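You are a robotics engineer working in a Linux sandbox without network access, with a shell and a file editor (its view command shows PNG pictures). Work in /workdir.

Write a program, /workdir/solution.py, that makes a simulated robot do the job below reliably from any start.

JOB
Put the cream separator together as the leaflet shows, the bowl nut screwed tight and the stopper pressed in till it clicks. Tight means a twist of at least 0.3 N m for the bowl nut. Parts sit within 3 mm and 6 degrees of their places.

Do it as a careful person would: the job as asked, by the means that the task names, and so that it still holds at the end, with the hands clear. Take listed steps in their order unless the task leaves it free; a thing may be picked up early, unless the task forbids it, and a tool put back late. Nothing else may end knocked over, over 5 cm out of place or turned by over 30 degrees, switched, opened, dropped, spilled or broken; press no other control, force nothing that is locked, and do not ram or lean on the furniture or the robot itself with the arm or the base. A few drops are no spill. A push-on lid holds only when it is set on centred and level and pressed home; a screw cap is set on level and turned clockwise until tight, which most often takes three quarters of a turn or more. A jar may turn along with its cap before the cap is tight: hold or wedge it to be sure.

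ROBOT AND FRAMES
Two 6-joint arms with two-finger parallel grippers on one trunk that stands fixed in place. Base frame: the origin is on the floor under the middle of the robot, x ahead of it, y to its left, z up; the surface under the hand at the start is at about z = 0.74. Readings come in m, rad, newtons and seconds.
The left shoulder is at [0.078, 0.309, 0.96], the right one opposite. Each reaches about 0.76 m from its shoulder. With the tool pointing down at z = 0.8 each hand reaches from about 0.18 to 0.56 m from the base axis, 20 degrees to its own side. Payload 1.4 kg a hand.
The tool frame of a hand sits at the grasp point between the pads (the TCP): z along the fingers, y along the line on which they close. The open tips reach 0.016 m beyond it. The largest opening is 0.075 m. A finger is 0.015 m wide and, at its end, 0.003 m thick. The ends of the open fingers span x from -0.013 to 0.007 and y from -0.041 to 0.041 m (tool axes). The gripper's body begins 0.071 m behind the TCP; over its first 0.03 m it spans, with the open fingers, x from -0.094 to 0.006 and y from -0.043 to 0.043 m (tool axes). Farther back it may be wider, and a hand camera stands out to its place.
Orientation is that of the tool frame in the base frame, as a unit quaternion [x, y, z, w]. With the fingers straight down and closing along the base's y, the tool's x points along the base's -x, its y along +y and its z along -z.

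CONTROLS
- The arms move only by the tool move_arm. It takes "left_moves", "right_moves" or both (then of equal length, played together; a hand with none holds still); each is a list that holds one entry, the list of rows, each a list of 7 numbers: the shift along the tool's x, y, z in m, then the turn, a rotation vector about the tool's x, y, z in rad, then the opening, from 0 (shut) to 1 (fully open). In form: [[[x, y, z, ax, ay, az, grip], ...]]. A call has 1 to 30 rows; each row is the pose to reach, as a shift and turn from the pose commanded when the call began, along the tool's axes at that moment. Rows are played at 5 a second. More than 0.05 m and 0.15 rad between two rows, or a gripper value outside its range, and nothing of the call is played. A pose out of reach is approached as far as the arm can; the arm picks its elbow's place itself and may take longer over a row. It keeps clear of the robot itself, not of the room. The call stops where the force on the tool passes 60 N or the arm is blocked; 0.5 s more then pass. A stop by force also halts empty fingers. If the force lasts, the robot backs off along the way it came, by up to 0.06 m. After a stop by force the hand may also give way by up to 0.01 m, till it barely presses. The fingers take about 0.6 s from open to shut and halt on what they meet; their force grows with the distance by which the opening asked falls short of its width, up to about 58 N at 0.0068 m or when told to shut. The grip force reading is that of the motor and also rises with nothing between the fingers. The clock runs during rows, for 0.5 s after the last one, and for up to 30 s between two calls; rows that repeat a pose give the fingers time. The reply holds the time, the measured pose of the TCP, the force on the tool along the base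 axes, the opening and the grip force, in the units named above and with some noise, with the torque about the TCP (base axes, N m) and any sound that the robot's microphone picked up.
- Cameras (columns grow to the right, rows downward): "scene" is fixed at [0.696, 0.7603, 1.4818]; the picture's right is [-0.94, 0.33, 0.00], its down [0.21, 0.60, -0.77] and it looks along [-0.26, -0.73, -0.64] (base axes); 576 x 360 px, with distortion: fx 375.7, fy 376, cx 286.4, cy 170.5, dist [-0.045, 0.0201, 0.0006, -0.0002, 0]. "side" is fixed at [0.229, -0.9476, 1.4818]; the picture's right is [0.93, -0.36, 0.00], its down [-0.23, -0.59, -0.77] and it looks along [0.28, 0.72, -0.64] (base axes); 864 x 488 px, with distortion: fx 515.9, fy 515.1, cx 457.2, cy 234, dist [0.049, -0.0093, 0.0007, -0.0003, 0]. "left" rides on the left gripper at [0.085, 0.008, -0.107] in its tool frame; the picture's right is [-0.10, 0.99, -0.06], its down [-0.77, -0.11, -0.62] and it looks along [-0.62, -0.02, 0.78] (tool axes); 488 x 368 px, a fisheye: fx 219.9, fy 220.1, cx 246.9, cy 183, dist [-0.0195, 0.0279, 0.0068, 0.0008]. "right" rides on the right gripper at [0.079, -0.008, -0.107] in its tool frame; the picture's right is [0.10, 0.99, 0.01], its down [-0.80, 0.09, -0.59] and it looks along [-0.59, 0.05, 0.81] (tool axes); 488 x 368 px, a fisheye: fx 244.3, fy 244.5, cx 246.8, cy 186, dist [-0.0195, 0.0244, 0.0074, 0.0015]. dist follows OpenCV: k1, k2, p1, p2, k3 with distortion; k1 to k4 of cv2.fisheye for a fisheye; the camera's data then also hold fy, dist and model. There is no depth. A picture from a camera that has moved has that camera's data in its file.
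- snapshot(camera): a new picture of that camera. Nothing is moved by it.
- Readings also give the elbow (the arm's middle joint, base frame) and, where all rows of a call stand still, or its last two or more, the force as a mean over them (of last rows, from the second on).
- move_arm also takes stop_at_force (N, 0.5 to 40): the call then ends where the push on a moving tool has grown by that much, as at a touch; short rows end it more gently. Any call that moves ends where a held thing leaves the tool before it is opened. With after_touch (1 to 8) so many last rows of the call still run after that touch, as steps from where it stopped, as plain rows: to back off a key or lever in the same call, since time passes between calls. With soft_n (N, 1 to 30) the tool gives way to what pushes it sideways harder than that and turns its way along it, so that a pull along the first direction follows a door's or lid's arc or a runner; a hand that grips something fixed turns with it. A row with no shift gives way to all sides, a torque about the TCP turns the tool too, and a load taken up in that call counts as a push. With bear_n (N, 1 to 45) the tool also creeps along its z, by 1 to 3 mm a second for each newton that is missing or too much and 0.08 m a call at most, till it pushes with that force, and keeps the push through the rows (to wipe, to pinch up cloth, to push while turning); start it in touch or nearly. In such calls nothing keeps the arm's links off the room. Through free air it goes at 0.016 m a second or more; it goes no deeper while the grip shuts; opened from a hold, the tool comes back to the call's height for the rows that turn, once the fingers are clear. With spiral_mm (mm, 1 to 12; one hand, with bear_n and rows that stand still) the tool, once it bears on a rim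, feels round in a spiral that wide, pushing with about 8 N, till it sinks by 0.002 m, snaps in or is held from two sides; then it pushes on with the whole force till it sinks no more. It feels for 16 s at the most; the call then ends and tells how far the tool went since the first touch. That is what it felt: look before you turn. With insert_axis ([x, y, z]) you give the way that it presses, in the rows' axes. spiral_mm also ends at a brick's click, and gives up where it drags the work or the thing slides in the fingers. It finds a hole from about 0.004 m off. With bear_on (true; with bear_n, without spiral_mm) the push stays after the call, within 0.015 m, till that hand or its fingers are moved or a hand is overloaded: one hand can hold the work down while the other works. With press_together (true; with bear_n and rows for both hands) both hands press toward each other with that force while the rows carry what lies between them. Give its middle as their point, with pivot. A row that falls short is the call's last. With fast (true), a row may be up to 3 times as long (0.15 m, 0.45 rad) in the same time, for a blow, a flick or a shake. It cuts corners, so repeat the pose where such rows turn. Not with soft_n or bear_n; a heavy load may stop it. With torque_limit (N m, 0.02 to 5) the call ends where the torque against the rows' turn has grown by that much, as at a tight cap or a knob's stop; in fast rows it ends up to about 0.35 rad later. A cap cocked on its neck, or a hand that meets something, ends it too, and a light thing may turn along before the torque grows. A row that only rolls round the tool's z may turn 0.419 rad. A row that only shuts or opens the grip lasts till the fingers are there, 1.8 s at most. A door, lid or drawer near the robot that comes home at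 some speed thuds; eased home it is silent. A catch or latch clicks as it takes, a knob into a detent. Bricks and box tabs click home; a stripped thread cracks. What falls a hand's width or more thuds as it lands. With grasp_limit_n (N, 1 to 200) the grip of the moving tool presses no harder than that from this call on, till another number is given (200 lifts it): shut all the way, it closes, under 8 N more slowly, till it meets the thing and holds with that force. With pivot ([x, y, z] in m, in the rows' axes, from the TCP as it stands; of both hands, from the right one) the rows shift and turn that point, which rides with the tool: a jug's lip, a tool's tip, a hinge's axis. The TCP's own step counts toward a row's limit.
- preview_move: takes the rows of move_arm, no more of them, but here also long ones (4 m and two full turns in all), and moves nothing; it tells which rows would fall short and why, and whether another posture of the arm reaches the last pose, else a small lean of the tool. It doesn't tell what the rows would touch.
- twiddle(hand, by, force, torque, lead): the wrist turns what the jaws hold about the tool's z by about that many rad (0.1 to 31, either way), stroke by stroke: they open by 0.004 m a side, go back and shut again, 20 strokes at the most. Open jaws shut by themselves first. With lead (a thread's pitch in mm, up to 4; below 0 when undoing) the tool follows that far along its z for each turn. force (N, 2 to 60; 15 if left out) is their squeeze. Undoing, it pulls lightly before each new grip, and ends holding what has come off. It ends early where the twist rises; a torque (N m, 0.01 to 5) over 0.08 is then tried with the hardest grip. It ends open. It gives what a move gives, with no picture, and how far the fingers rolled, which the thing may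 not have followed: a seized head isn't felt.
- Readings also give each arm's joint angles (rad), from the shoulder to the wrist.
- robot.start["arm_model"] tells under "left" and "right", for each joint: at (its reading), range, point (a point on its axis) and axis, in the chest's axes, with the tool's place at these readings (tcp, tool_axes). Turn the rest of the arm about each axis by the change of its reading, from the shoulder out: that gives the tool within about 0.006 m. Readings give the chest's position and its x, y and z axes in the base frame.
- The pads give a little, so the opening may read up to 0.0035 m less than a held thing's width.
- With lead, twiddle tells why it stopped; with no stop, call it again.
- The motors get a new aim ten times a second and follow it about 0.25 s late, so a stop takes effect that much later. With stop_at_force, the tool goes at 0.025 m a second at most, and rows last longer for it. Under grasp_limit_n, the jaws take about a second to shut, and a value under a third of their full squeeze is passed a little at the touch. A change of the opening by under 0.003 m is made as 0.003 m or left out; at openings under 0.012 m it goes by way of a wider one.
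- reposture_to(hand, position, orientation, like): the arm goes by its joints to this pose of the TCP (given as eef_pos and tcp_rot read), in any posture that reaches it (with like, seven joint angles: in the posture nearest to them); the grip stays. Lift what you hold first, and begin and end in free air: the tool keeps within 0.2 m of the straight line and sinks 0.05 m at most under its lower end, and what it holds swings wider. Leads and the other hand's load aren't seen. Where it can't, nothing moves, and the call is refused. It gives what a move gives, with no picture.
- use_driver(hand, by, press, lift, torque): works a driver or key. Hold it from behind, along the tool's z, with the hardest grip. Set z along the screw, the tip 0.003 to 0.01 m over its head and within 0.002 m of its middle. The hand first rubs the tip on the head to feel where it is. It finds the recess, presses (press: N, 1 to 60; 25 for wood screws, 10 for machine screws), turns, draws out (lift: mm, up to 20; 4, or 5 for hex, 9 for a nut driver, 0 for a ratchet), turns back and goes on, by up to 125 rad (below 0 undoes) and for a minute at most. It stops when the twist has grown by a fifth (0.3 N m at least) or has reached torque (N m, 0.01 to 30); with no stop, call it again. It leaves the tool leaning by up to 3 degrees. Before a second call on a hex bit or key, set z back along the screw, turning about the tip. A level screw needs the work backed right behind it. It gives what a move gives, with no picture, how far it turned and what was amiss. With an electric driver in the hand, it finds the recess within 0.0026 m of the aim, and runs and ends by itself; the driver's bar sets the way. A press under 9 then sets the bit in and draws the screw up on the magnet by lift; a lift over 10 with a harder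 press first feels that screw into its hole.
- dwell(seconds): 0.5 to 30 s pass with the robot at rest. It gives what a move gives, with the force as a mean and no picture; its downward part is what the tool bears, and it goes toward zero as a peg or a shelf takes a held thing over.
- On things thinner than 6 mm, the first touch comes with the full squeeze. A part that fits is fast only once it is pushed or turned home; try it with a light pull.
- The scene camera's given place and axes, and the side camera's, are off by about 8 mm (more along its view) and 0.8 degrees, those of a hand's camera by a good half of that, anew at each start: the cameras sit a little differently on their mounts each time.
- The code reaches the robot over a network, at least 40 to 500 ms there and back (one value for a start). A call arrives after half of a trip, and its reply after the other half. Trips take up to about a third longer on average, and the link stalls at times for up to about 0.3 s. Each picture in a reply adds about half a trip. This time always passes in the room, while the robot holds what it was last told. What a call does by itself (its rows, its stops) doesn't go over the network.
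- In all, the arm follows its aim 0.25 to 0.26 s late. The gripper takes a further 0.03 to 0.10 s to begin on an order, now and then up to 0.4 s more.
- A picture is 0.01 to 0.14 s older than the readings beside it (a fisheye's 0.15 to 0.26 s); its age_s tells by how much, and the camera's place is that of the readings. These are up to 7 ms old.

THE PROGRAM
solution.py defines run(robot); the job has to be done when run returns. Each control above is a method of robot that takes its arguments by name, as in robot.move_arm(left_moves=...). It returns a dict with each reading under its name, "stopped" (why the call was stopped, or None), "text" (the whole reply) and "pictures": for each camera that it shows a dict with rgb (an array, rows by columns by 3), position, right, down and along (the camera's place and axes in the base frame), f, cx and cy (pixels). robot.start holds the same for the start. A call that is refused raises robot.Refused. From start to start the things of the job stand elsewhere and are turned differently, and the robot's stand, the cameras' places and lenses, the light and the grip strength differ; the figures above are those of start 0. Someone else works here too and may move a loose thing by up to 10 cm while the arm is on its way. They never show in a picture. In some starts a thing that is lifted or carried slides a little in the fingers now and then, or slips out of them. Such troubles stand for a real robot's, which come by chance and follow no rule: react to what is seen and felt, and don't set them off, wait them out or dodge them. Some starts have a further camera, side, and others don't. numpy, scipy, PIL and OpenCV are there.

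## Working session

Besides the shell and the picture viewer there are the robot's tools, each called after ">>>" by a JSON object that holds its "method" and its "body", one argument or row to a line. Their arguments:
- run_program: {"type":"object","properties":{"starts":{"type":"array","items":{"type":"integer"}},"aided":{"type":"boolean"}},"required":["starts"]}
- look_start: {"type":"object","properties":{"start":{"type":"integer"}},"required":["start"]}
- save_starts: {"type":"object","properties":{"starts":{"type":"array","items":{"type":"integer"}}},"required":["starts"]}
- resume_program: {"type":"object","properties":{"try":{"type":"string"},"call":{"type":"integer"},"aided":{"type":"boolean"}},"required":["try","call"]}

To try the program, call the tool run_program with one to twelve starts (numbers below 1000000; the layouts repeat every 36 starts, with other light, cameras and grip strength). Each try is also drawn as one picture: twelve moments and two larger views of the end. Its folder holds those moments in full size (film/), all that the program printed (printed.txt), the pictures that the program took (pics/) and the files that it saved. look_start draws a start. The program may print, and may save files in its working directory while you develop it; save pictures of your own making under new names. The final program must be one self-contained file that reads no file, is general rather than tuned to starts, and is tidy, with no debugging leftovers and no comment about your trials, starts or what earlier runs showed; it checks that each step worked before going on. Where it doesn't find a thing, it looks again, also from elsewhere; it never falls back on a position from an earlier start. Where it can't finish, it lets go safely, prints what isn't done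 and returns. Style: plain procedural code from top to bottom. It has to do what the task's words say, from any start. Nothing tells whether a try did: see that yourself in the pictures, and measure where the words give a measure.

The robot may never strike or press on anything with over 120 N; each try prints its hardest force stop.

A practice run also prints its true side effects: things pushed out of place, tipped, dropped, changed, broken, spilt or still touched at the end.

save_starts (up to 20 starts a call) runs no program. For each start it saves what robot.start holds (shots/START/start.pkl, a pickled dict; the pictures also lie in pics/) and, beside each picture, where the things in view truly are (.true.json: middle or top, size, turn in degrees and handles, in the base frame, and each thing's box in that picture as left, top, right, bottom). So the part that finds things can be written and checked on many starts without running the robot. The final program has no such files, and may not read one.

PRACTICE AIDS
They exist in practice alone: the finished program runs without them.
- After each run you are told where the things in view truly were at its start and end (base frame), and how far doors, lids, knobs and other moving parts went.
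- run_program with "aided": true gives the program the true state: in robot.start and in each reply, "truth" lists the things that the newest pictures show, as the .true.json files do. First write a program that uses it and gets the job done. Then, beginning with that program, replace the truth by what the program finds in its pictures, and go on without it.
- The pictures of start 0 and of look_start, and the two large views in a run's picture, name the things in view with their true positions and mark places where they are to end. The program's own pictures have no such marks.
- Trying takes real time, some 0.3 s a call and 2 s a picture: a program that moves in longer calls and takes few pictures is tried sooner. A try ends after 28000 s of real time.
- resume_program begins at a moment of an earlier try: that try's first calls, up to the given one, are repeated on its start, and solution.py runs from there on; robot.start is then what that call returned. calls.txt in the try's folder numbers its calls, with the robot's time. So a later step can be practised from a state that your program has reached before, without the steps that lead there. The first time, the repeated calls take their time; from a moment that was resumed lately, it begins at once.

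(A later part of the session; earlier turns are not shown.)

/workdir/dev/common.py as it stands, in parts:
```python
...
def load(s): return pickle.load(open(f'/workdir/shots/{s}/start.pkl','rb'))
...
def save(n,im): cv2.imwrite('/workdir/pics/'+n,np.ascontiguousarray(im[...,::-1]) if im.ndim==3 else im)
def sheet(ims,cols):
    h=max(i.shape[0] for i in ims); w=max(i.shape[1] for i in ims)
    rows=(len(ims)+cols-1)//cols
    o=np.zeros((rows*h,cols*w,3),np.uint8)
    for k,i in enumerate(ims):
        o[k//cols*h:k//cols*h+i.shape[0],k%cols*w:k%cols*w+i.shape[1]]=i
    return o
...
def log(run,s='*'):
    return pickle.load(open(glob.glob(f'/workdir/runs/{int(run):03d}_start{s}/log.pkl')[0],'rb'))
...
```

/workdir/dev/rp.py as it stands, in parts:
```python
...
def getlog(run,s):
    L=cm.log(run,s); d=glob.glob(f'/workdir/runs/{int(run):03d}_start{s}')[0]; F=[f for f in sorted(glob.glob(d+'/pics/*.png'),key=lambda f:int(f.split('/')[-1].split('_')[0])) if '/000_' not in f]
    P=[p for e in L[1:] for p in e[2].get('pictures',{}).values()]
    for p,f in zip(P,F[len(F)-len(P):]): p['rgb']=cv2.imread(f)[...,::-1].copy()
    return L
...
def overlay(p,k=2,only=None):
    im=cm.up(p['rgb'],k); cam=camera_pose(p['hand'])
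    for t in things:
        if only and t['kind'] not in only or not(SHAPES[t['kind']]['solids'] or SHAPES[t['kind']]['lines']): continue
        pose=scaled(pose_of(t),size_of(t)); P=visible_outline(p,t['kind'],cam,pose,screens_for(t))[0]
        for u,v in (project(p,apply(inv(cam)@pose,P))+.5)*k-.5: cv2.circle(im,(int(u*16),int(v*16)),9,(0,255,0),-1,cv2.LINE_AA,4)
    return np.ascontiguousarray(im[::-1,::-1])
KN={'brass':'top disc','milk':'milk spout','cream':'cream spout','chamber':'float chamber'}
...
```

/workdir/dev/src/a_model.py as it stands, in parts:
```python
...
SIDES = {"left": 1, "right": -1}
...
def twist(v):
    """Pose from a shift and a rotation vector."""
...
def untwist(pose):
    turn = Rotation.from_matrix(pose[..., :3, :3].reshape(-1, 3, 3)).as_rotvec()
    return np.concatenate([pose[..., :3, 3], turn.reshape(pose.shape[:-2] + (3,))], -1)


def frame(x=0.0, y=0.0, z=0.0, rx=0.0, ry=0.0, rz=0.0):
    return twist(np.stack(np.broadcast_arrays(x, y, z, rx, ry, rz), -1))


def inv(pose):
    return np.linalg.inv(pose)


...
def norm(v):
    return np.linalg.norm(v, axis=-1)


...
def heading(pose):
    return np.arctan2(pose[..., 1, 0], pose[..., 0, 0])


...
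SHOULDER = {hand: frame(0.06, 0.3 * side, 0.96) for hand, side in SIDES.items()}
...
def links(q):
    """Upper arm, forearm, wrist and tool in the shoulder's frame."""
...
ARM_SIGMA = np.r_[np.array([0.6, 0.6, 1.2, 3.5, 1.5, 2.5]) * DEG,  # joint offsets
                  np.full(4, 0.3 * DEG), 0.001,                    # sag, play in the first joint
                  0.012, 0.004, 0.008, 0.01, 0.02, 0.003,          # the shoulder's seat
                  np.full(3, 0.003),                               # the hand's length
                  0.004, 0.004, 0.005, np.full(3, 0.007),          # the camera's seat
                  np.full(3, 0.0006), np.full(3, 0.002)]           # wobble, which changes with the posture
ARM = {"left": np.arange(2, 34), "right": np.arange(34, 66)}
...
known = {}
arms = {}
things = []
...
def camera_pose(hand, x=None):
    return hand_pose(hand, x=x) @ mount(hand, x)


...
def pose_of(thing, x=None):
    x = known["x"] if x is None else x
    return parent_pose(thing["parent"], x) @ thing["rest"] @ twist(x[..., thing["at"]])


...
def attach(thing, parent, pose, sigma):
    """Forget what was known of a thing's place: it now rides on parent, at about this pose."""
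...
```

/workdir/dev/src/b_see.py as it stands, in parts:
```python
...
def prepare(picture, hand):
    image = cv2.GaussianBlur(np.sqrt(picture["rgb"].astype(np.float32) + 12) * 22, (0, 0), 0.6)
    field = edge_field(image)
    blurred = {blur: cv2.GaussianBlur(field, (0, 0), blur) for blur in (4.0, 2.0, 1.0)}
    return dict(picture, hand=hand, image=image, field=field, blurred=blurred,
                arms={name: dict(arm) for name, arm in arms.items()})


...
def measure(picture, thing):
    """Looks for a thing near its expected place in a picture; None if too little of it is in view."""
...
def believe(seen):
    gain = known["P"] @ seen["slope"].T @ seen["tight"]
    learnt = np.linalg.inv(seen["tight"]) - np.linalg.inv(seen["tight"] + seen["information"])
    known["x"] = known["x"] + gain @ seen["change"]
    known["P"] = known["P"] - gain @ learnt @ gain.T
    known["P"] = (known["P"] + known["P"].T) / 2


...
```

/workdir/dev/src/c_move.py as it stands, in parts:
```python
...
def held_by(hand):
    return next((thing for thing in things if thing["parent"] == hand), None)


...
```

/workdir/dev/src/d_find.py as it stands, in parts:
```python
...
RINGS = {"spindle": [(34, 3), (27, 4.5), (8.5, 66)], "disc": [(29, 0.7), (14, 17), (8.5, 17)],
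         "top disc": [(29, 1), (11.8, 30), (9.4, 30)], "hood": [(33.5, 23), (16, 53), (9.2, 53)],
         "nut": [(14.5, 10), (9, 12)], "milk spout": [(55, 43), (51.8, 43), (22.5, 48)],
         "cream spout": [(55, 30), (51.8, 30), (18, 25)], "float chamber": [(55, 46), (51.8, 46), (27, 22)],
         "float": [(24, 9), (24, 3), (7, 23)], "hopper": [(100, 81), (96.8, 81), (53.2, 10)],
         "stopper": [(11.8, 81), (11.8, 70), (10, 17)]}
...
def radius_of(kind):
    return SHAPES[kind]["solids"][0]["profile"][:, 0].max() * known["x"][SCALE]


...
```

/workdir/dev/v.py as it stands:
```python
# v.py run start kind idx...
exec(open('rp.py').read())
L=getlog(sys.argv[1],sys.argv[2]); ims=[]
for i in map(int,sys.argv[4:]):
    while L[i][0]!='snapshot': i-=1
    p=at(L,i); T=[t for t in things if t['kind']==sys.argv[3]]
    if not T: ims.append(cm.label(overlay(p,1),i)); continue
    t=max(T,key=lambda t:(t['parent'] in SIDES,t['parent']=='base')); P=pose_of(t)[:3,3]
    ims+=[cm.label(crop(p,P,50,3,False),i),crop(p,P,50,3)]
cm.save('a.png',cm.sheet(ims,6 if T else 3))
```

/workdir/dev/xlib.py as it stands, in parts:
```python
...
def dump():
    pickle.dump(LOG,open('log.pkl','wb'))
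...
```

```bash
cd /workdir/dev; cat common.py; python - <<'E'
import common as cm,glob,pickle,collections
c=collections.Counter()
for f in sorted(glob.glob('/workdir/runs/*/log.pkl')):
    try: L=pickle.load(open(f,'rb'))
    except Exception as e: print(f,e); continue
    for e in L:
        for l in e[2].get('text','').split('\n'):
            if not l.startswith(('left','right','chest','clock')): c[l[:150]]+=1
        for k in e[2]: c['KEY '+k]+=1
for k,v in c.most_common(60): print(v,k)
E
```

```text
import json,glob,pickle,numpy as np,cv2
def load(s): return pickle.load(open(f'/workdir/shots/{s}/start.pkl','rb'))
def truth(s):
    best=[]
    for f in glob.glob(f'/workdir/shots/{s}/pics/*.true.json'):
        t=json.load(open(f))['things']
        if len(t)>len(best): best=t
    return best
def proj(p,P):
    P=np.asarray(P,float); sh=P.shape[:-1]
    R=np.array([p['right'],p['down'],p['along']]); c=(P.reshape(-1,3)-np.array(p['position']))@R.T
    d=p['dist']
    if p['model']=='fisheye':
        r=np.hypot(c[:,0],c[:,1])+1e-12; t=np.arctan2(r,c[:,2]); t2=t*t
        td=t*(1+t2*(d[0]+t2*(d[1]+t2*(d[2]+t2*d[3]))))
        x=c[:,0]/r*td; y=c[:,1]/r*td
    else:
        a=c[:,0]/c[:,2]; b=c[:,1]/c[:,2]; r2=a*a+b*b
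        k=1+r2*(d[0]+r2*(d[1]+r2*d[4]))
        x=a*k+2*d[2]*a*b+d[3]*(r2+2*a*a); y=b*k+d[2]*(r2+2*b*b)+2*d[3]*a*b
    return np.stack([x*p['f']+p['cx'],y*p['fy']+p['cy']],-1).reshape(sh+(2,))
def top(p,z,x0=0.1,x1=1.0,y0=-0.7,y1=0.7,res=0.0025):
    X,Y=np.meshgrid(np.arange(x1,x0,-res),np.arange(y1,y0,-res),indexing='ij')
    uv=proj(p,np.stack([X,Y,X*0+z],-1)).astype(np.float32)
    return cv2.remap(p['rgb'],uv[...,0],uv[...,1],cv2.INTER_CUBIC)
def save(n,im): cv2.imwrite('/workdir/pics/'+n,np.ascontiguousarray(im[...,::-1]) if im.ndim==3 else im)
def sheet(ims,cols):
    h=max(i.shape[0] for i in ims); w=max(i.shape[1] for i in ims)
    rows=(len(ims)+cols-1)//cols
    o=np.zeros((rows*h,cols*w,3),np.uint8)
    for k,i in enumerate(ims):
        o[k//cols*h:k//cols*h+i.shape[0],k%cols*w:k%cols*w+i.shape[1]]=i
    return o
def label(im,t):
    im=np.ascontiguousarray(im); cv2.putText(im,str(t),(4,16),0,0.55,(0,0,0),3); cv2.putText(im,str(t),(4,16),0,0.55,(0,255,0),1); return im
def rays(p,uv):
    uv=np.asarray(uv,float); sh=uv.shape[:-1]; uv=uv.reshape(-1,2)
    x=(uv[:,0]-p['cx'])/p['f']; y=(uv[:,1]-p['cy'])/p['fy']; d=np.asarray(p['dist'],float)
    if p['model']=='fisheye':
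        td=np.hypot(x,y)+1e-12; t=td.copy()
        for _ in range(10):
            t2=t*t
            t-=(t*(1+t2*(d[0]+t2*(d[1]+t2*(d[2]+t2*d[3]))))-td)/(1+t2*(3*d[0]+t2*(5*d[1]+t2*(7*d[2]+t2*9*d[3]))))
        c=np.stack([x/td*np.sin(t),y/td*np.sin(t),np.cos(t)],-1)
    else:
        u=cv2.undistortPoints(np.stack([x,y],-1)[:,None],np.eye(3),d)[:,0]
        c=np.c_[u,np.ones(len(u))]; c/=np.linalg.norm(c,axis=1)[:,None]
    return (c@np.array([p['right'],p['down'],p['along']])).reshape(sh+(3,))
def tri(obs):
    A=np.zeros((3,3)); b=np.zeros(3)
    for p,uv in obs:
        d=rays(p,uv); M=np.eye(3)-np.outer(d,d); A+=M; b+=M@np.array(p['position'])
    return np.linalg.solve(A,b)
def onplane(p,uv,z):
    d=rays(p,uv); o=np.array(p['position']); return o+d*((z-o[2])/d[...,2:3])
np.set_printoptions(precision=4,suppress=True,linewidth=200)
def log(run,s='*'):
    return pickle.load(open(glob.glob(f'/workdir/runs/{int(run):03d}_start{s}/log.pkl')[0],'rb'))
def pics(run,s='*'):
    return {i:dict(p,cam=c) for i,e in enumerate(log(run,s)) if i for c,p in e[2].get('pictures',{}).items()}
def up(im,k): return cv2.resize(im,None,fx=k,fy=k,interpolation=cv2.INTER_CUBIC)
4050 KEY stopped
4050 KEY text
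4050 KEY truth
4050 KEY pictures
2314 KEY clock
2314 KEY left_eef_pos
2314 KEY left_tcp_rot
2314 KEY left_contact_force
2314 KEY left_torque
2314 KEY left_grip_width
2314 KEY left_finger_force
2314 KEY left_joint angles
2314 KEY left_elbow
2314 KEY right_eef_pos
2314 KEY right_tcp_rot
2314 KEY right_contact_force
2314 KEY right_torque
2314 KEY right_grip_width
2314 KEY right_finger_force
2314 KEY right_joint angles
2314 KEY right_elbow
2314 KEY chest position
2314 KEY chest axes
1017 taken
1017 KEY taken
1004 KEY right joints allow a turn about the tool's z of
995 KEY left joints allow a turn about the tool's z of
581 KEY left_mean force
581 KEY right_mean force
533 every row is in reach
533 KEY every row is in reach
187 KEY right hand would fall short
25 KEY arm_model
21 KEY left hand out of reach, approached as far as the arm can
2 KEY right hand out of reach, approached as far as the arm can
1 KEY left hand would fall short
1 stopped in row 5 (left hand): the torque grew by the amount asked; the commanded pose is now the measured one
1 KEY stopped in row 5 (left hand)
1 stops so far: 1
1 stopped in row 4 (right hand): the arm was blocked (hand on something outside); the commanded pose is now the measured one
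1 KEY stops so far
1 KEY stopped in row 4 (right hand)
```

```bash
cd /workdir/dev; python - <<'E'
import common as cm,glob,pickle,collections
L=cm.log(16,3)
for t in L[0][2]['truth']: print(t)
for i in range(335,len(L)):
    e=L[i]
    if e[0]=='snapshot':
        print(i,[ {k:v for k,v in t.items() if k not in('box','boxes')} for t in e[2]['truth'] if 'stopper' in t['name'] or 'hopper' in t['name']])
print(L[355][2]['text'])
E
tail -25 ../runs/016_start3/calls.txt | cut -c1-200
```

```text
{'name': 'bowl spindle', 'centre': [0.357, -0.136, 0.783], 'size': [0.071, 0.071, 0.071], 'yaw': 57.0, 'tilt': 0, 'foot_top_z': [0.747, 0.819]}
{'name': 'cone disc', 'centre': [0.302, 0.41, 0.784], 'size': [0.061, 0.061, 0.018], 'yaw': -96.0, 'tilt': 0, 'foot_top_z': [0.775, 0.792]}
{'name': 'cone disc', 'centre': [0.293, 0.327, 0.784], 'size': [0.061, 0.061, 0.018], 'yaw': -96.0, 'tilt': 0, 'foot_top_z': [0.775, 0.792]}
{'name': 'cone disc', 'centre': [0.285, 0.244, 0.784], 'size': [0.061, 0.061, 0.018], 'yaw': -96.0, 'tilt': 0, 'foot_top_z': [0.775, 0.792]}
{'name': 'cone disc', 'centre': [0.276, 0.16, 0.784], 'size': [0.061, 0.061, 0.018], 'yaw': -96.0, 'tilt': 0, 'foot_top_z': [0.775, 0.792]}
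{'name': 'cone disc', 'centre': [0.39, 0.401, 0.784], 'size': [0.061, 0.061, 0.018], 'yaw': -96.0, 'tilt': 0, 'foot_top_z': [0.775, 0.792]}
{'name': 'cone disc', 'centre': [0.381, 0.318, 0.784], 'size': [0.061, 0.061, 0.018], 'yaw': -96.0, 'tilt': 0, 'foot_top_z': [0.775, 0.792]}
{'name': 'brass top disc', 'centre': [0.372, 0.234, 0.79], 'size': [0.061, 0.061, 0.032], 'yaw': -96.0, 'tilt': 0, 'foot_top_z': [0.775, 0.806]}
{'name': 'bowl hood', 'centre': [0.385, -0.218, 0.775], 'size': [0.07, 0.07, 0.056], 'yaw': 140.0, 'tilt': 0, 'foot_top_z': [0.747, 0.803]}
{'name': 'white milk spout', 'centre': [0.237, -0.363, 0.773], 'size': [0.192, 0.115, 0.05], 'yaw': -70.0, 'tilt': 0, 'foot_top_z': [0.747, 0.798]}
{'name': 'yellow cream spout', 'centre': [0.559, 0.357, 0.763], 'size': [0.192, 0.115, 0.031], 'yaw': 38.0, 'tilt': 0, 'foot_top_z': [0.747, 0.779]}
{'name': 'float chamber', 'centre': [0.537, 0.12, 0.772], 'size': [0.115, 0.115, 0.048], 'yaw': 63.0, 'tilt': 0, 'foot_top_z': [0.747, 0.796]}
{'name': 'blue float', 'centre': [0.554, 0.004, 0.76], 'size': [0.05, 0.05, 0.025], 'yaw': -130.0, 'tilt': 0, 'foot_top_z': [0.747, 0.773]}
{'name': 'milk hopper', 'centre': [0.563, -0.259, 0.79], 'size': [0.21, 0.21, 0.085], 'yaw': -175.0, 'tilt': 0, 'foot_top_z': [0.747, 0.832]}
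{'name': 'bowl nut', 'centre': [0.234, -0.158, 0.754], 'size': [0.03, 0.03, 0.013], 'yaw': 88.0, 'tilt': 0, 'foot_top_z': [0.747, 0.76]}
{'name': 'black stopper', 'centre': [0.363, 0.151, 0.816], 'size': [0.025, 0.025, 0.087], 'yaw': -96.0, 'tilt': 0, 'foot_top_z': [0.772, 0.859]}
342 [{'name': 'milk hopper', 'centre': [0.424, -0.004, 0.997], 'size': [0.21, 0.21, 0.085], 'yaw': -142.0, 'tilt': 0, 'foot_top_z': [0.955, 1.04]}, {'name': 'black stopper', 'centre': [0.424, -0.004, 1.008], 'size': [0.025, 0.025, 0.087], 'yaw': -62.0, 'tilt': 0, 'foot_top_z': [0.965, 1.052]}]
343 [{'name': 'milk hopper', 'centre': [0.424, -0.004, 0.997], 'size': [0.21, 0.21, 0.085], 'yaw': -142.0, 'tilt': 0, 'foot_top_z': [0.955, 1.04]}, {'name': 'black stopper', 'centre': [0.424, -0.004, 1.008], 'size': [0.025, 0.025, 0.087], 'yaw': -62.0, 'tilt': 0, 'foot_top_z': [0.965, 1.052]}]
347 [{'name': 'milk hopper', 'centre': [0.424, -0.004, 0.997], 'size': [0.21, 0.21, 0.085], 'yaw': -142.0, 'tilt': 0, 'foot_top_z': [0.955, 1.04]}, {'name': 'black stopper', 'centre': [0.424, -0.004, 1.008], 'size': [0.025, 0.025, 0.087], 'yaw': -62.0, 'tilt': 0, 'foot_top_z': [0.965, 1.052]}]
348 [{'name': 'milk hopper', 'centre': [0.424, -0.004, 0.997], 'size': [0.21, 0.21, 0.085], 'yaw': -142.0, 'tilt': 0, 'foot_top_z': [0.955, 1.04]}, {'name': 'black stopper', 'centre': [0.424, -0.004, 1.008], 'size': [0.025, 0.025, 0.087], 'yaw': -62.0, 'tilt': 0, 'foot_top_z': [0.965, 1.052]}]
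clock: 664.5
left_eef_pos: [0.3385, 0.0932, 1.1575]
left_tcp_rot: [0.612, 0.674, -0.277, 0.306]
left_contact_force: [-0.1, 0.2, -0.5]
left_torque: [0.0, 0.01, 0.05]
left_grip_width: 0.049
left_finger_force: 0.1
left_joint angles: [0.393, 0.106, 0.0, 1.1, 1.44, 0.846, -0.89]
left_elbow: [0.105, 0.2821, 1.222]
right_eef_pos: [0.4087, -0.0035, 1.0635]
right_tcp_rot: [-0.278, 0.84, 0.17, 0.434]
right_contact_force: [0.5, 0.7, 19.7]
right_torque: [0.07, -0.14, 0.05]
right_grip_width: 0.0
right_finger_force: 43.1
right_joint angles: [0.702, 0.047, 0.0, 1.716, 0.41, 1.578, 0.059]
right_elbow: [0.085, -0.2789, 1.2237]
right joints allow a turn about the tool's z of: [2.094, -2.094]
chest position: [-0.0001, 0.0002, 0.96]
chest axes: [[1.0, 0.0, 0.0003], [0.0, 1.0, 0.0], [-0.0003, 0.0, 1.0]]
336 635.6 s move_arm
337 636.8 s move_arm
338 638.7 s move_arm
339 639.9 s move_arm
340 641.0 s move_arm
341 643.2 s move_arm
342 643.3 s snapshot
343 643.5 s snapshot
344 647.2 s move_arm
345 649.2 s move_arm
346 653.6 s move_arm
347 653.6 s snapshot
348 653.8 s snapshot
349 656.0 s move_arm
350 657.7 s move_arm
351 659.1 s move_arm
352 660.4 s move_arm
353 661.8 s move_arm
354 663.1 s move_arm
355 664.5 s move_arm
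356 665.9 s move_arm
357 667.2 s move_arm
358 668.6 s move_arm
359 669.9 s move_arm
360 671.8 s move_arm
```

```bash
cd /workdir/dev; python v.py 16 3 stopper 343 344 348 349; ls ../pics
```

```text
a.png
b.png
sheet0.png
sheet1.png
sheet2.png
```

View /workdir/pics/a.png

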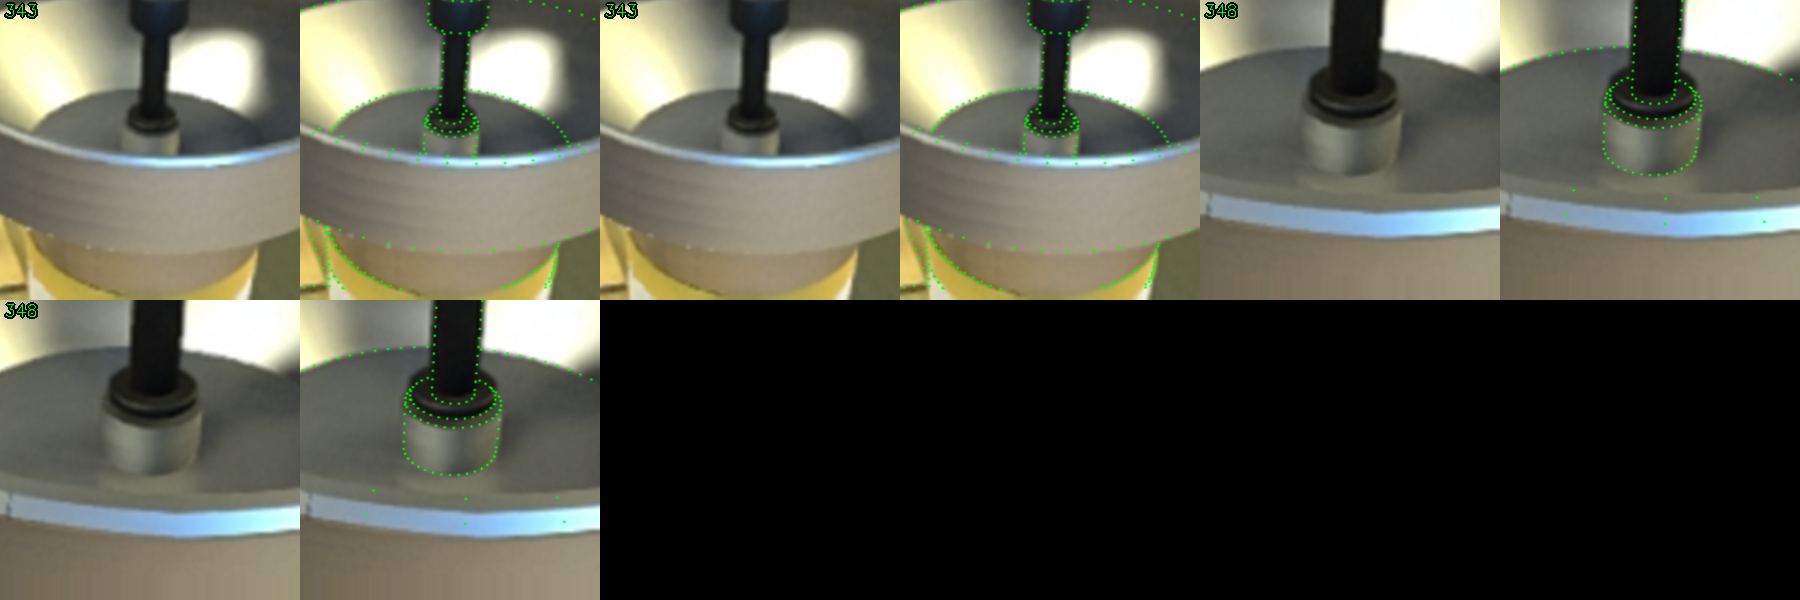

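View /workdir/runs/016_start3/film.png

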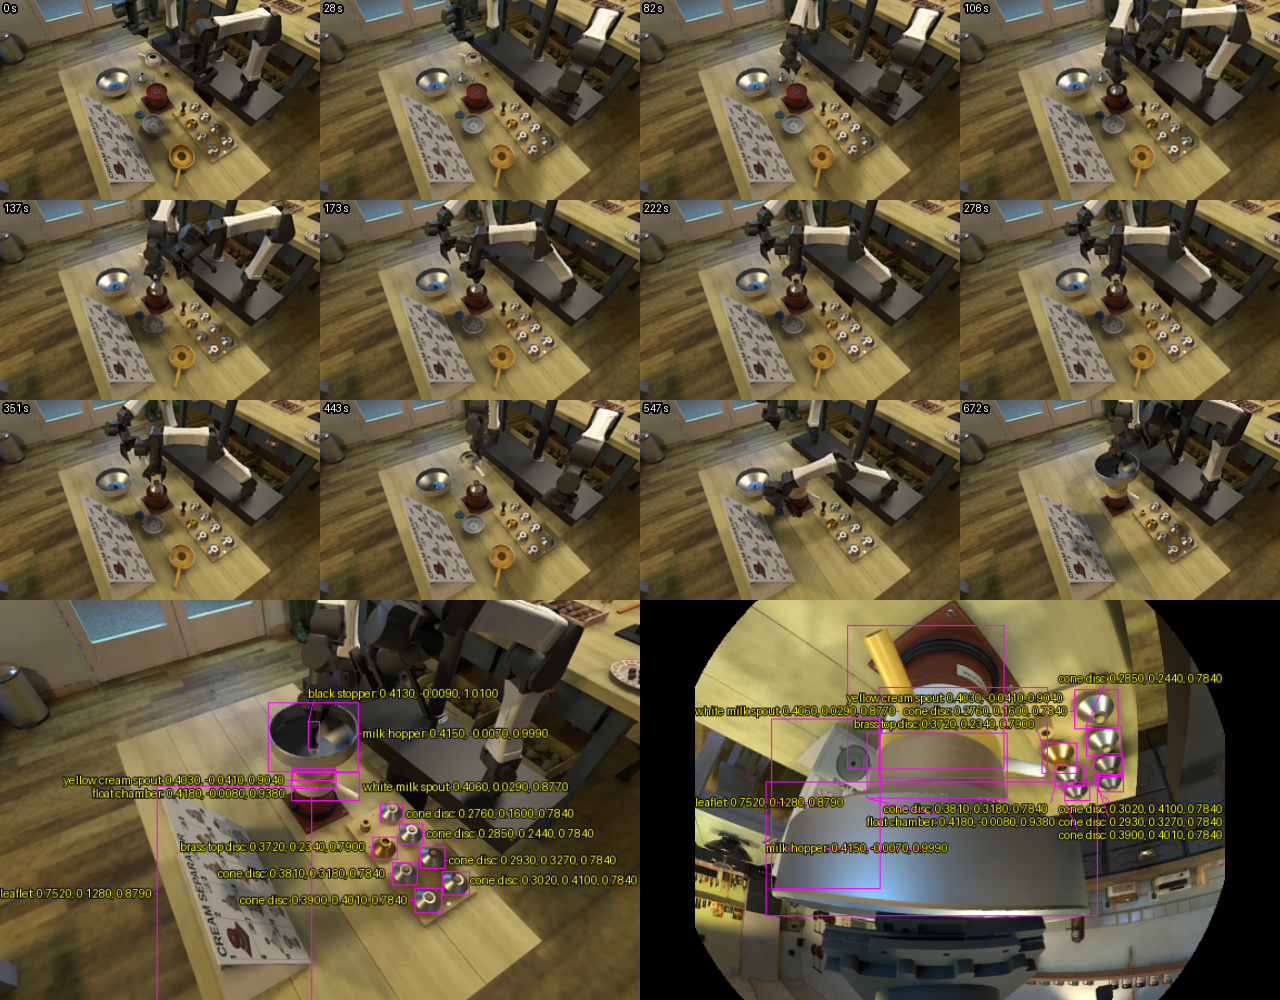

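```bash
cd /workdir/dev; grep -v "^.*\[(0\.\|^ *File\|^ *~\|^    " ../runs/016_start4/out.txt | cut -c1-220 | tail -42; grep "choose\|press \[" ../runs/016_start3/out.txt | cut -c1-150
```

```text
37   look right []
37 pick milk spout right 0.5850650413818714 [-2.   1.1  0.8  3.  -0.7  1.2]
40   look right []
40  down 0.6178814322871365 [ 0.2 -1.7 -1.2 -0.2 -0.2 -0.6]
42  settled [-0.4  1.   1.2 -1.4  1.2 -0.3]
43  shut 0.0027 0.0030757707235544835
45   look right [('milk sp', 0.53)]
45  lifted 0.5255605218405692 [ -0.7  -0.1   0.6  -8.1  -1.1 -15.7] 0.0027 T(408 -393 775 yaw -112 tilt 1)
48   look right [('milk sp', 0.59)]
48   above -1.7 -1.0 21.6 lean 0.1 turn -0.5 T(506 6 857 yaw 107 tilt 0) 
51   look left [('milk sp', 0.39)]
51   other 0.8 -0.1 13.5 lean 0.1 turn -0.3 T(506 9 849 yaw 108 tilt 0) 
54   entry -0.8 -0.2 9.5 lean 0.2 turn -0.0  
55   lowered 0.5 -1.0 2.2 lean 0.5 turn -0.0  F[3.4, 0.9, 2.4] M[-0.07, 0.08, -0.01]  
59   look right [('milk sp', 0.57)]
60   look left [('milk sp', 0.39)]
60   released 0.5 -1.3 1.9 lean 0.3 turn -0.4 T(507 8 838 yaw 108 tilt 0) 
60 CHECKPOINT milk spout1 call 59
62   look left []
62 pick cream spout left 0.3632873327368896 [ -2.   -0.7  -5.2   6.6 -18.    7.3]
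65   look left [('cream s', 0.0)]
65  down 0.0 [ 0.   0.1 -1.9 -2.9  2.6 -2.6]
65  settled [ 0.   0.1 -1.9 -2.9  2.6 -2.6]
66  shut 0.0023 0.0030933615531875272
68   look left [('cream s', 0.52)]
68  lifted 0.5249129206211455 [ -1.2  -1.7  -4.5 -17.2   6.9  14.8] 0.0023 T(541 400 768 yaw -47 tilt 1)
71   look left [('cream s', 0.57), ('milk sp', 0.51)]
71   above 0.4 2.6 26.9 lean 1.0 turn -0.5 T(508 6 898 yaw -110 tilt 1) 
74   look right [('cream s', 0.46), ('milk sp', 0.65)]
74   other -0.9 -0.3 15.2 lean 0.5 turn 0.2 T(506 9 886 yaw -110 tilt 1) 
78   entry -0.0 0.4 12.1 lean 0.2 turn -0.0  
79   lowered -0.7 -0.7 0.9 lean 0.3 turn 0.4  F[2.3, -0.8, 1.1] M[0.12, 0.07, -0.01]  
83   look left [('cream s', 0.67), ('milk sp', 0.4)]
84   look right [('cream s', 0.51), ('milk sp', 0.75)]
84   released -0.9 -2.0 0.5 lean 0.8 turn 1.7 T(505 9 872 yaw -110 tilt 0) 
84 CHECKPOINT cream spout2 call 83
86   look left [('float c', 0.0), ('hood', 0.18)]
86 pick float chamber left 0.0 [-2.8 -3.7 -3.   7.2 -4.5  4.6]
86 Traceback (most recent call last):
<run_path>.Trouble: the float chamber is not where it was

86 real 174.061785697937 cpu 36.570050547
35 choose spindle [(0.24, 'l', 0, 20, 67), (0.32, 'r', 0, 20, 60)]
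59 choose hood [(0.19, 'l', 0, 35, 22), (0.34, 'r', 0, 20, 30)]
79 choose nut [(0.23, 'l', 0, 20, 97), (0.14, 'r', 0, 40, -45)]
205 choose milk spout [(0.01, 'l', -53.4, 55, -15), (0.1, 'r', 53.4, 25, 0)]
229 choose cream spout [(0.17, 'l', -53.4, 15, 0), (0.0, 'r', 53.4, 15, 0)]
253 choose float chamber [(0.18, 'l', 53.4, 20, -15), (0.1, 'r', -53.4, 50, -30)]
275 choose float [(0.21, 'l', 0, 30, 30), (0.13, 'r', 0, 25, -22)]
297 choose hopper [(0.0, 'l', 98.4, 60, -7), (0.26, 'r', 0, 25, 38)]
322 choose stopper [(0.25, 'l', 0, 45, 45), (0.17, 'r', 0, 55, 52)]
344 press [(np.float64(0.6863000910928468), 'left', np.float64(0.959931088596881)), (np.float64(0.7013316429236065), 'right', np.float64(0.95993108859
```

```bash
cd /workdir/dev; cat > r1.py <<'E'
exec(open('rp.py').read())
np.set_printoptions(precision=1)
L=getlog(16,4)
k,a,t,_=pickle.load(open('../runs/016_start4/state_cream_spout2.pkl','rb'))
known['done']=[]
ims=[]
for i in (61,64,67,70,82,85):
    x,a,t=L[i][3]; known['x']=x; arms.update(a); things[:]=t
    h=L[i][1]['camera']; p=prepare(L[i][2]['pictures'][h],h)
    print(i,h,arms[h]['q'].round(2).tolist(),arms[h]['slack'],'wob',known['x'][ARM[h][26:]]*1e3)
    for th in things:
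        if th['kind'] in RINGS or th['kind']=='base':
            known['P']=k['P'][:len(x),:len(x)].copy(); w=ARM[h][26:]; known['P'][w,w]+=(ARM_SIGMA[26:]*5)**2
            s=measure(p,th)
            if s and s['share']>.4 and norm(pose_of(th)[:3,3]-camera_pose(h)[:3,3])<.4: print('   ',th['kind'],pose_of(th)[:3,:3]@s['change'][:3]*1e3,pose_of(th)[:3,:3]@s['change'][3:6]*1e3,round(s['match'],2),round(s['surprise'],1))
    ims.append(overlay(p,1))
print(known['x'][ARM['left']]/ARM_SIGMA)
cm.save('a.png',cm.sheet(ims,3))
E
python r1.py
```

```text
61 left [0.11, 0.7, 1.54, 0.46, -0.05, -0.16] 1.0 wob [ 0.2 -0.1 -0.1  0.3  0.5  0.1]
    cream spout [ 2.8 -1.1 -7.9] [-1.5 10.8 -8. ] 0.63 7.5
    float chamber [ 1.6 -1.4 -6.2] [6.8 9.3 2.6] 0.51 3.8
    disc [ 2.8 -0.6 -3.6] [-2.2 -3.3  1.2] 0.55 2.0
64 left [0.11, 0.77, 1.56, 0.4, -0.03, -0.15] 1.0 wob [ 0.1  0.3 -1.7  1.3 -0.3 -1.8]
    cream spout [ 1.9  0.6 -5.3] [-6.2 15.2 11.7] 0.58 5.2
    float chamber [ 1.7 -0.4 -2.2] [11.9  9.5  2.8] 0.52 2.3
    disc [0.8 0.5 0.2] [ 7.8  2.7 -0.1] 0.44 0.6
67 left [0.11, 0.71, 1.53, 0.48, -0.04, -0.16] 1.0 wob [ 0.1  0.2 -1.6  2.2 -1.2 -1.7]
    cream spout [-1.3 -0.1 -4.7] [-1.4  3.1  7.8] 0.45 34.2
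    float chamber [ 0.  -1.6  0. ] [ 1.5  3.5 -0.4] 0.49 0.4
    disc [ 0.5 -0.5  0.6] [-6.3 -4.2  0.3] 0.52 0.6
70 left [-0.67, 0.74, 0.95, 1.03, -0.16, -0.46] -1.0 wob [ 0.1  0.2 -0.4  0.4 -0.3 -0.8]
    cream spout [ 0.1 -0.  -0.4] [ 0.3 -1.1 -6.9] 0.57 0.4
    spindle [-2.7  1.6 -2.3] [ 2.4 -1.3 -3.7] 0.55 1.3
    float [-3.2  0.  -4.7] [ 4.2 -0.6 -0.2] 0.52 3.6
82 left [-0.66, 0.73, 0.93, 1.04, -0.16, -0.46] 1.0 wob [-0.8  0.5 -0.5 -0.4 -1.2  0.5]
    cream spout [-2.5  1.3 -2.8] [ 9.5  9.1 22.8] 0.66 3.4
    spindle [-1.9  0.1 -1. ] [-0.1 -0.4 -1.7] 0.53 0.4
    float [-2.3 -1.4 -3.3] [ 2.  -0.1  1.3] 0.53 2.0
85 left [-0.19, 1.01, 0.93, 0.68, -0.03, -0.06] 1.0 wob [-0.6  0.5 -0.2 -0.7 -1.1  0.5]
    float chamber [4.6 1.5 2.1] [ 0.8 -1.9  2.6] 0.51 2.6
    hood [4.6 0.5 1.4] [-0.3  0.6  7.4] 0.31 1.5
[ 1.5  3.2 -1.9  2.  -1.  -0.5  2.  -2.7  2.  -0.4  0.2  1.2  0.4 -1.5  0.4 -1.6  0.4  0.3  0.4 -1.5 -0.3 -1.2 -0.7 -1.7  0.1 -0.1 -1.   0.9 -0.4 -0.4 -0.6  0.2]
```

```bash
cd /workdir/dev; cat > r2.py <<'E'
exec(open('rp.py').read())
out={}
for run,st in eval(sys.argv[1]):
    L=getlog(run,st); D=[]
    O,s=eg.things(L[0][2]['truth'])
    for i,e in enumerate(L[:-1]):
        if e[0]!='snapshot': continue
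        x,a,t=L[max(i+1,37)][3]; known['x']=x.copy(); arms.update(e[3][1]); things[:]=[dict(u) for u in t]
        n=len(x); known['P']=np.zeros((n,n)); h=e[1]['camera']
        cam0=camera_pose(h)
        known['x'][0]=s; known['x'][1]=O[0][1][2]; use=[]
        for u in things:
            if u['parent']=='table' and u['kind'] in RINGS:
                c=min([c for nme,c in O if KN.get(nme,nme)==u['kind']],key=lambda c:norm(c-pose_of(u)[:3,3]))
                attach(u,'table',frame(*c,rz=heading(pose_of(u))),[.0004,.0004,.0004,.001,.001,.02]); use.append(u)
        w=ARM[h][26:]; known['P'][w,w]=np.r_[[.008]*3,[.02]*3]**2
        p=prepare(e[2]['pictures'][h],h); k=0
        for u in sorted(use,key=lambda u:norm(pose_of(u)[:3,3]-cam0[:3,3])/radius_of(u['kind']))[:7]:
            m=measure(p,u)
            if m and m['match']>.33 and m['surprise']<30: believe(m); k+=1
        if k>=2: D.append((i,h,arms[h]['q'],arms[h]['slack'],held_by(h) and held_by(h)['kind'],camera_pose(h)@inv(arms[h]['mount']),known['P'][np.ix_(w,w)],arms[h]['mount']))
    out[run,st]=D; print(run,st,len(D))
pickle.dump(out,open(sys.argv[2],'wb'))
E
rm -f cal1.pkl cal3.pkl cal4.pkl; export OMP_NUM_THREADS=1; (python r2.py "[(16,3),(16,0)]" h1.pkl &  python r2.py "[(16,4),(11,3),(13,5)]" h2.pkl; wait) 2>&1 | tail
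```

```text
16 4 27
11 3 78
13 5 0
16 3 67
16 0 41
```

```bash
cd /workdir/dev; cat > r3.py <<'E'
exec(open('rp.py').read())
from scipy.optimize import least_squares
np.set_printoptions(precision=1)
D={**pickle.load(open('h1.pkl','rb')),**pickle.load(open('h2.pkl','rb'))}
D={3:D[16,3]+D[11,3],0:D[16,0],4:D[16,4]}
def feats(q,sl,load,name):
    a=np.cumsum(q[:,1:4],1); s1,s2,s3=np.sin(a).T; c1,c2,c3=np.cos(a).T; s4=np.sin(q[:,4]); s5=np.sin(q[:,5])
    F=[(0,sl,.002),(1,s1,.005),(2,s2,.005),(3,s3,.005),(4,s4,.005)]
    if 'w' in name: F=[(j,f,s*3) for j,f,s in F]
    if 'x' in name: F+=[(1,s2,.01),(1,s3,.005),(2,s3,.005),(2,c2,.005),(3,c3,.005)]
    if 'g' in name: F+=[(j,q[:,j]-[0,.3,1.4,.9,0,0][j],.01) for j in range(6)]
    if 'e' in name: F+=[(j,f(q[:,j]),.01) for j in range(6) for f in (np.sin,np.cos)]
    if '2' in name: F+=[(j,f(2*q[:,j]),.004) for j in range(6) for f in (np.sin,np.cos)]
    if 'l' in name: F+=[(j,load,.003) for j in (1,2,3)]
    return F
for s,d in D.items():
  for h in SIDES:
    e=[x for x in d if x[1]==h]; q=np.array([x[2] for x in e]); sl=np.array([x[3] for x in e]); T=np.array([x[5] for x in e]); load=np.array([x[4] in('hopper','spindle','hood') for x in e])*1.
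    W=np.array([np.linalg.cholesky(np.linalg.inv(x[6]+np.diag(np.r_[[.0005]*3,[.0015]*3]**2))).T for x in e])
    o=[]
    for name in ['','w','x','g','e','e2','ex']:
        F=feats(q,sl,load,name); S=np.r_[ARM_SIGMA[:6],ARM_SIGMA[11:17],[.005]*3,[.007]*3,[f[2] for f in F]]
        def res(u,raw=False):
            c=u*S; qq=q+c[:6]
            for (j,f,_),k in zip(F,c[18:]): qq[:,j]+=f*k
            r=untwist(inv(SHOULDER[h]@twist(c[6:12])@links(qq)[-1]@twist(c[12:18]))@T)
            return r if raw else np.r_[np.einsum('nij,nj->ni',W,r).ravel(),u]
        r=least_squares(res,0*S,loss='soft_l1',f_scale=2.5); o.append('%s:%.0f(%.1f)'%(name,2*r.cost,np.sqrt((res(r.x,1)[:,:3]**2).sum(1).mean())*1e3))
        if name=='g': g=(r.x*S)[18:]*1e3
    print(s,h,len(e),*o,g)
E
python r3.py
```

```text
3 left 78 :323(1.7) w:314(1.7) x:320(1.7) g:308(1.7) e:302(1.7) e2:298(1.7) ex:300(1.7) [-2.   0.6  1.8  7.7 -1.7 -0.8  4.1 -2.4 -3.6 -2.7 -1.3]
3 right 67 :272(2.2) w:266(2.2) x:268(2.2) g:262(2.2) e:257(2.1) e2:253(2.1) ex:254(2.1) [-1.9  3.7 -2.2  1.8 -1.3 -0.5  1.6 -3.1 -5.1 -4.4 -1. ]
0 left 10 :30(1.1) w:24(1.0) x:28(1.1) g:25(1.0) e:20(1.0) e2:19(1.0) ex:20(1.0) [ -1.8   1.8   0.4   1.4  -2.3  -1.5   1.1  -3.3  -7.6 -10.    1.2]
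0 right 31 :112(1.8) w:107(1.8) x:106(1.8) g:105(1.9) e:97(1.8) e2:94(1.8) ex:94(1.8) [-1.6  1.5  3.6  3.9 -1.5  0.6  3.4 -1.4 -5.6 -4.   1.1]
4 left 15 :397(9.4) w:388(9.4) x:384(9.4) g:379(9.3) e:344(9.3) e2:331(9.2) ex:343(9.3) [-1.1  0.6 -4.5 12.5  1.5 -1.2  4.5 -4.1  4.   8.  -4.5]
4 right 12 :27(1.0) w:22(1.0) x:26(1.0) g:24(0.9) e:22(0.9) e2:21(0.9) ex:22(0.9) [-2.   2.1  1.5  3.7 -1.4 -0.6  3.3 -0.7 -3.1 -5.6  0.1]
```

```bash
cd /workdir/dev; cat >> r3.py <<'E'
    if s==4 and h=='left':
        for x,rr in zip(e,res(r.x,1)): print('   ',x[0],x[2].round(2).tolist(),x[4],rr*1e3,np.sqrt(np.diag(x[6]))*1e3)
E
python r3.py | grep "^    "; python - <<'E'
import common as cm
L=cm.log(16,4)
a={}
for i,e in enumerate(L):
    for t in e[2].get('truth',[]):
        if 'cone' in t['name']: continue
        if a.get(t['name'])!=t['centre'] and 'spout' not in t['name']: print(i,t['name'],t['centre']); a[t['name']]=t['centre']
E
```

```text
    3 [-0.17, 0.01, 1.72, 1.36, 0.01, 0.27] None [ 0.1 -0.4  0.5 -4.3 -5.  -5.3] [0.9 0.7 1.4 2.3 3.9 1.6]
    5 [-0.17, -0.06, 1.89, 1.32, -0.0, -1.13] None [ 1.3 -0.6  1.8 -0.9 -6.6 -1.1] [1.  0.9 1.3 4.5 4.  2.2]
    7 [-0.93, 0.25, 1.52, 0.94, 0.43, 0.73] None [-1.2  1.7  0.5  1.7  4.6  3.9] [0.9 0.9 0.6 1.9 2.8 1.3]
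    9 [-0.52, 0.2, 1.39, 1.05, -0.04, -0.07] None [-3.9  0.5 -0.7  1.4  9.8 -4.7] [1.9 2.2 1.5 5.6 5.  3.1]
    11 [-0.41, 0.76, 0.64, 1.24, 0.06, 0.1] None [ 2.3 -5.6 -2.5  3.8 -1.   2.2] [1.6 1.5 1.5 4.3 5.9 2.8]
    13 [-0.21, 0.49, 1.14, 1.27, -0.31, -0.84] None [-0.7 -0.3 -2.3 -3.9  5.7 -0.8] [1.2 1.8 2.1 5.9 4.1 3.7]
    15 [0.08, 0.76, 0.65, 1.35, -0.04, -0.09] None [ 2.9 -1.9  0.9  1.2  1.6  2.6] [1.7 0.9 1.  2.9 6.8 1.9]
    17 [0.4, 0.24, 1.47, 1.3, 0.05, 0.3] None [-0.1 -0.1 -1.   0.5 -2.2 -4. ] [1.3 0.9 1.3 4.  5.4 2.1]
    50 [-0.4, -0.09, 2.22, 0.2, -0.51, -0.47] None [  3.5   1.7 -33.4  57.7 -36.  -16. ] [2.6 2.3 2.6 6.  7.2 6.8]
    59 [-0.4, -0.09, 2.22, 0.2, -0.51, -0.47] None [-1.9  6.  -2.6 15.4  7.4 -4. ] [1.6 1.8 1.8 4.2 3.7 4.6]
    61 [0.11, 0.7, 1.54, 0.46, -0.05, -0.16] None [ 0.  -0.7 -0.3 -5.5 -4.9 -0.1] [0.4 0.4 0.5 2.9 3.8 2.6]
    64 [0.11, 0.77, 1.56, 0.4, -0.03, -0.15] None [ 0.3 -0.1 -0.3 -2.  -4.6  0.9] [0.3 0.3 0.3 2.4 2.7 2.2]
    67 [0.11, 0.71, 1.53, 0.48, -0.04, -0.16] cream spout [ 0.7  1.   2.4 10.9 17.5 -6.9] [0.3 0.4 0.6 3.7 4.2 2.6]
    70 [-0.67, 0.74, 0.95, 1.03, -0.16, -0.46] cream spout [-2.8  1.3 -3.2 -7.4 11.5  6.8] [1.3 1.9 1.3 6.2 4.8 3.9]
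    82 [-0.66, 0.73, 0.93, 1.04, -0.16, -0.46] None [-0.5  0.7 -0.2 -0.7 -3.7  3.1] [0.8 1.6 0.7 5.5 3.2 2. ]
0 bowl spindle [0.335, -0.114, 0.776]
0 brass top disc [0.433, 0.246, 0.783]
0 bowl hood [0.615, -0.039, 0.769]
0 float chamber [0.611, 0.149, 0.766]
0 blue float [0.33, -0.039, 0.755]
0 milk hopper [0.666, -0.26, 0.782]
0 bowl nut [0.326, 0.081, 0.749]
0 black stopper [0.431, 0.169, 0.806]
```

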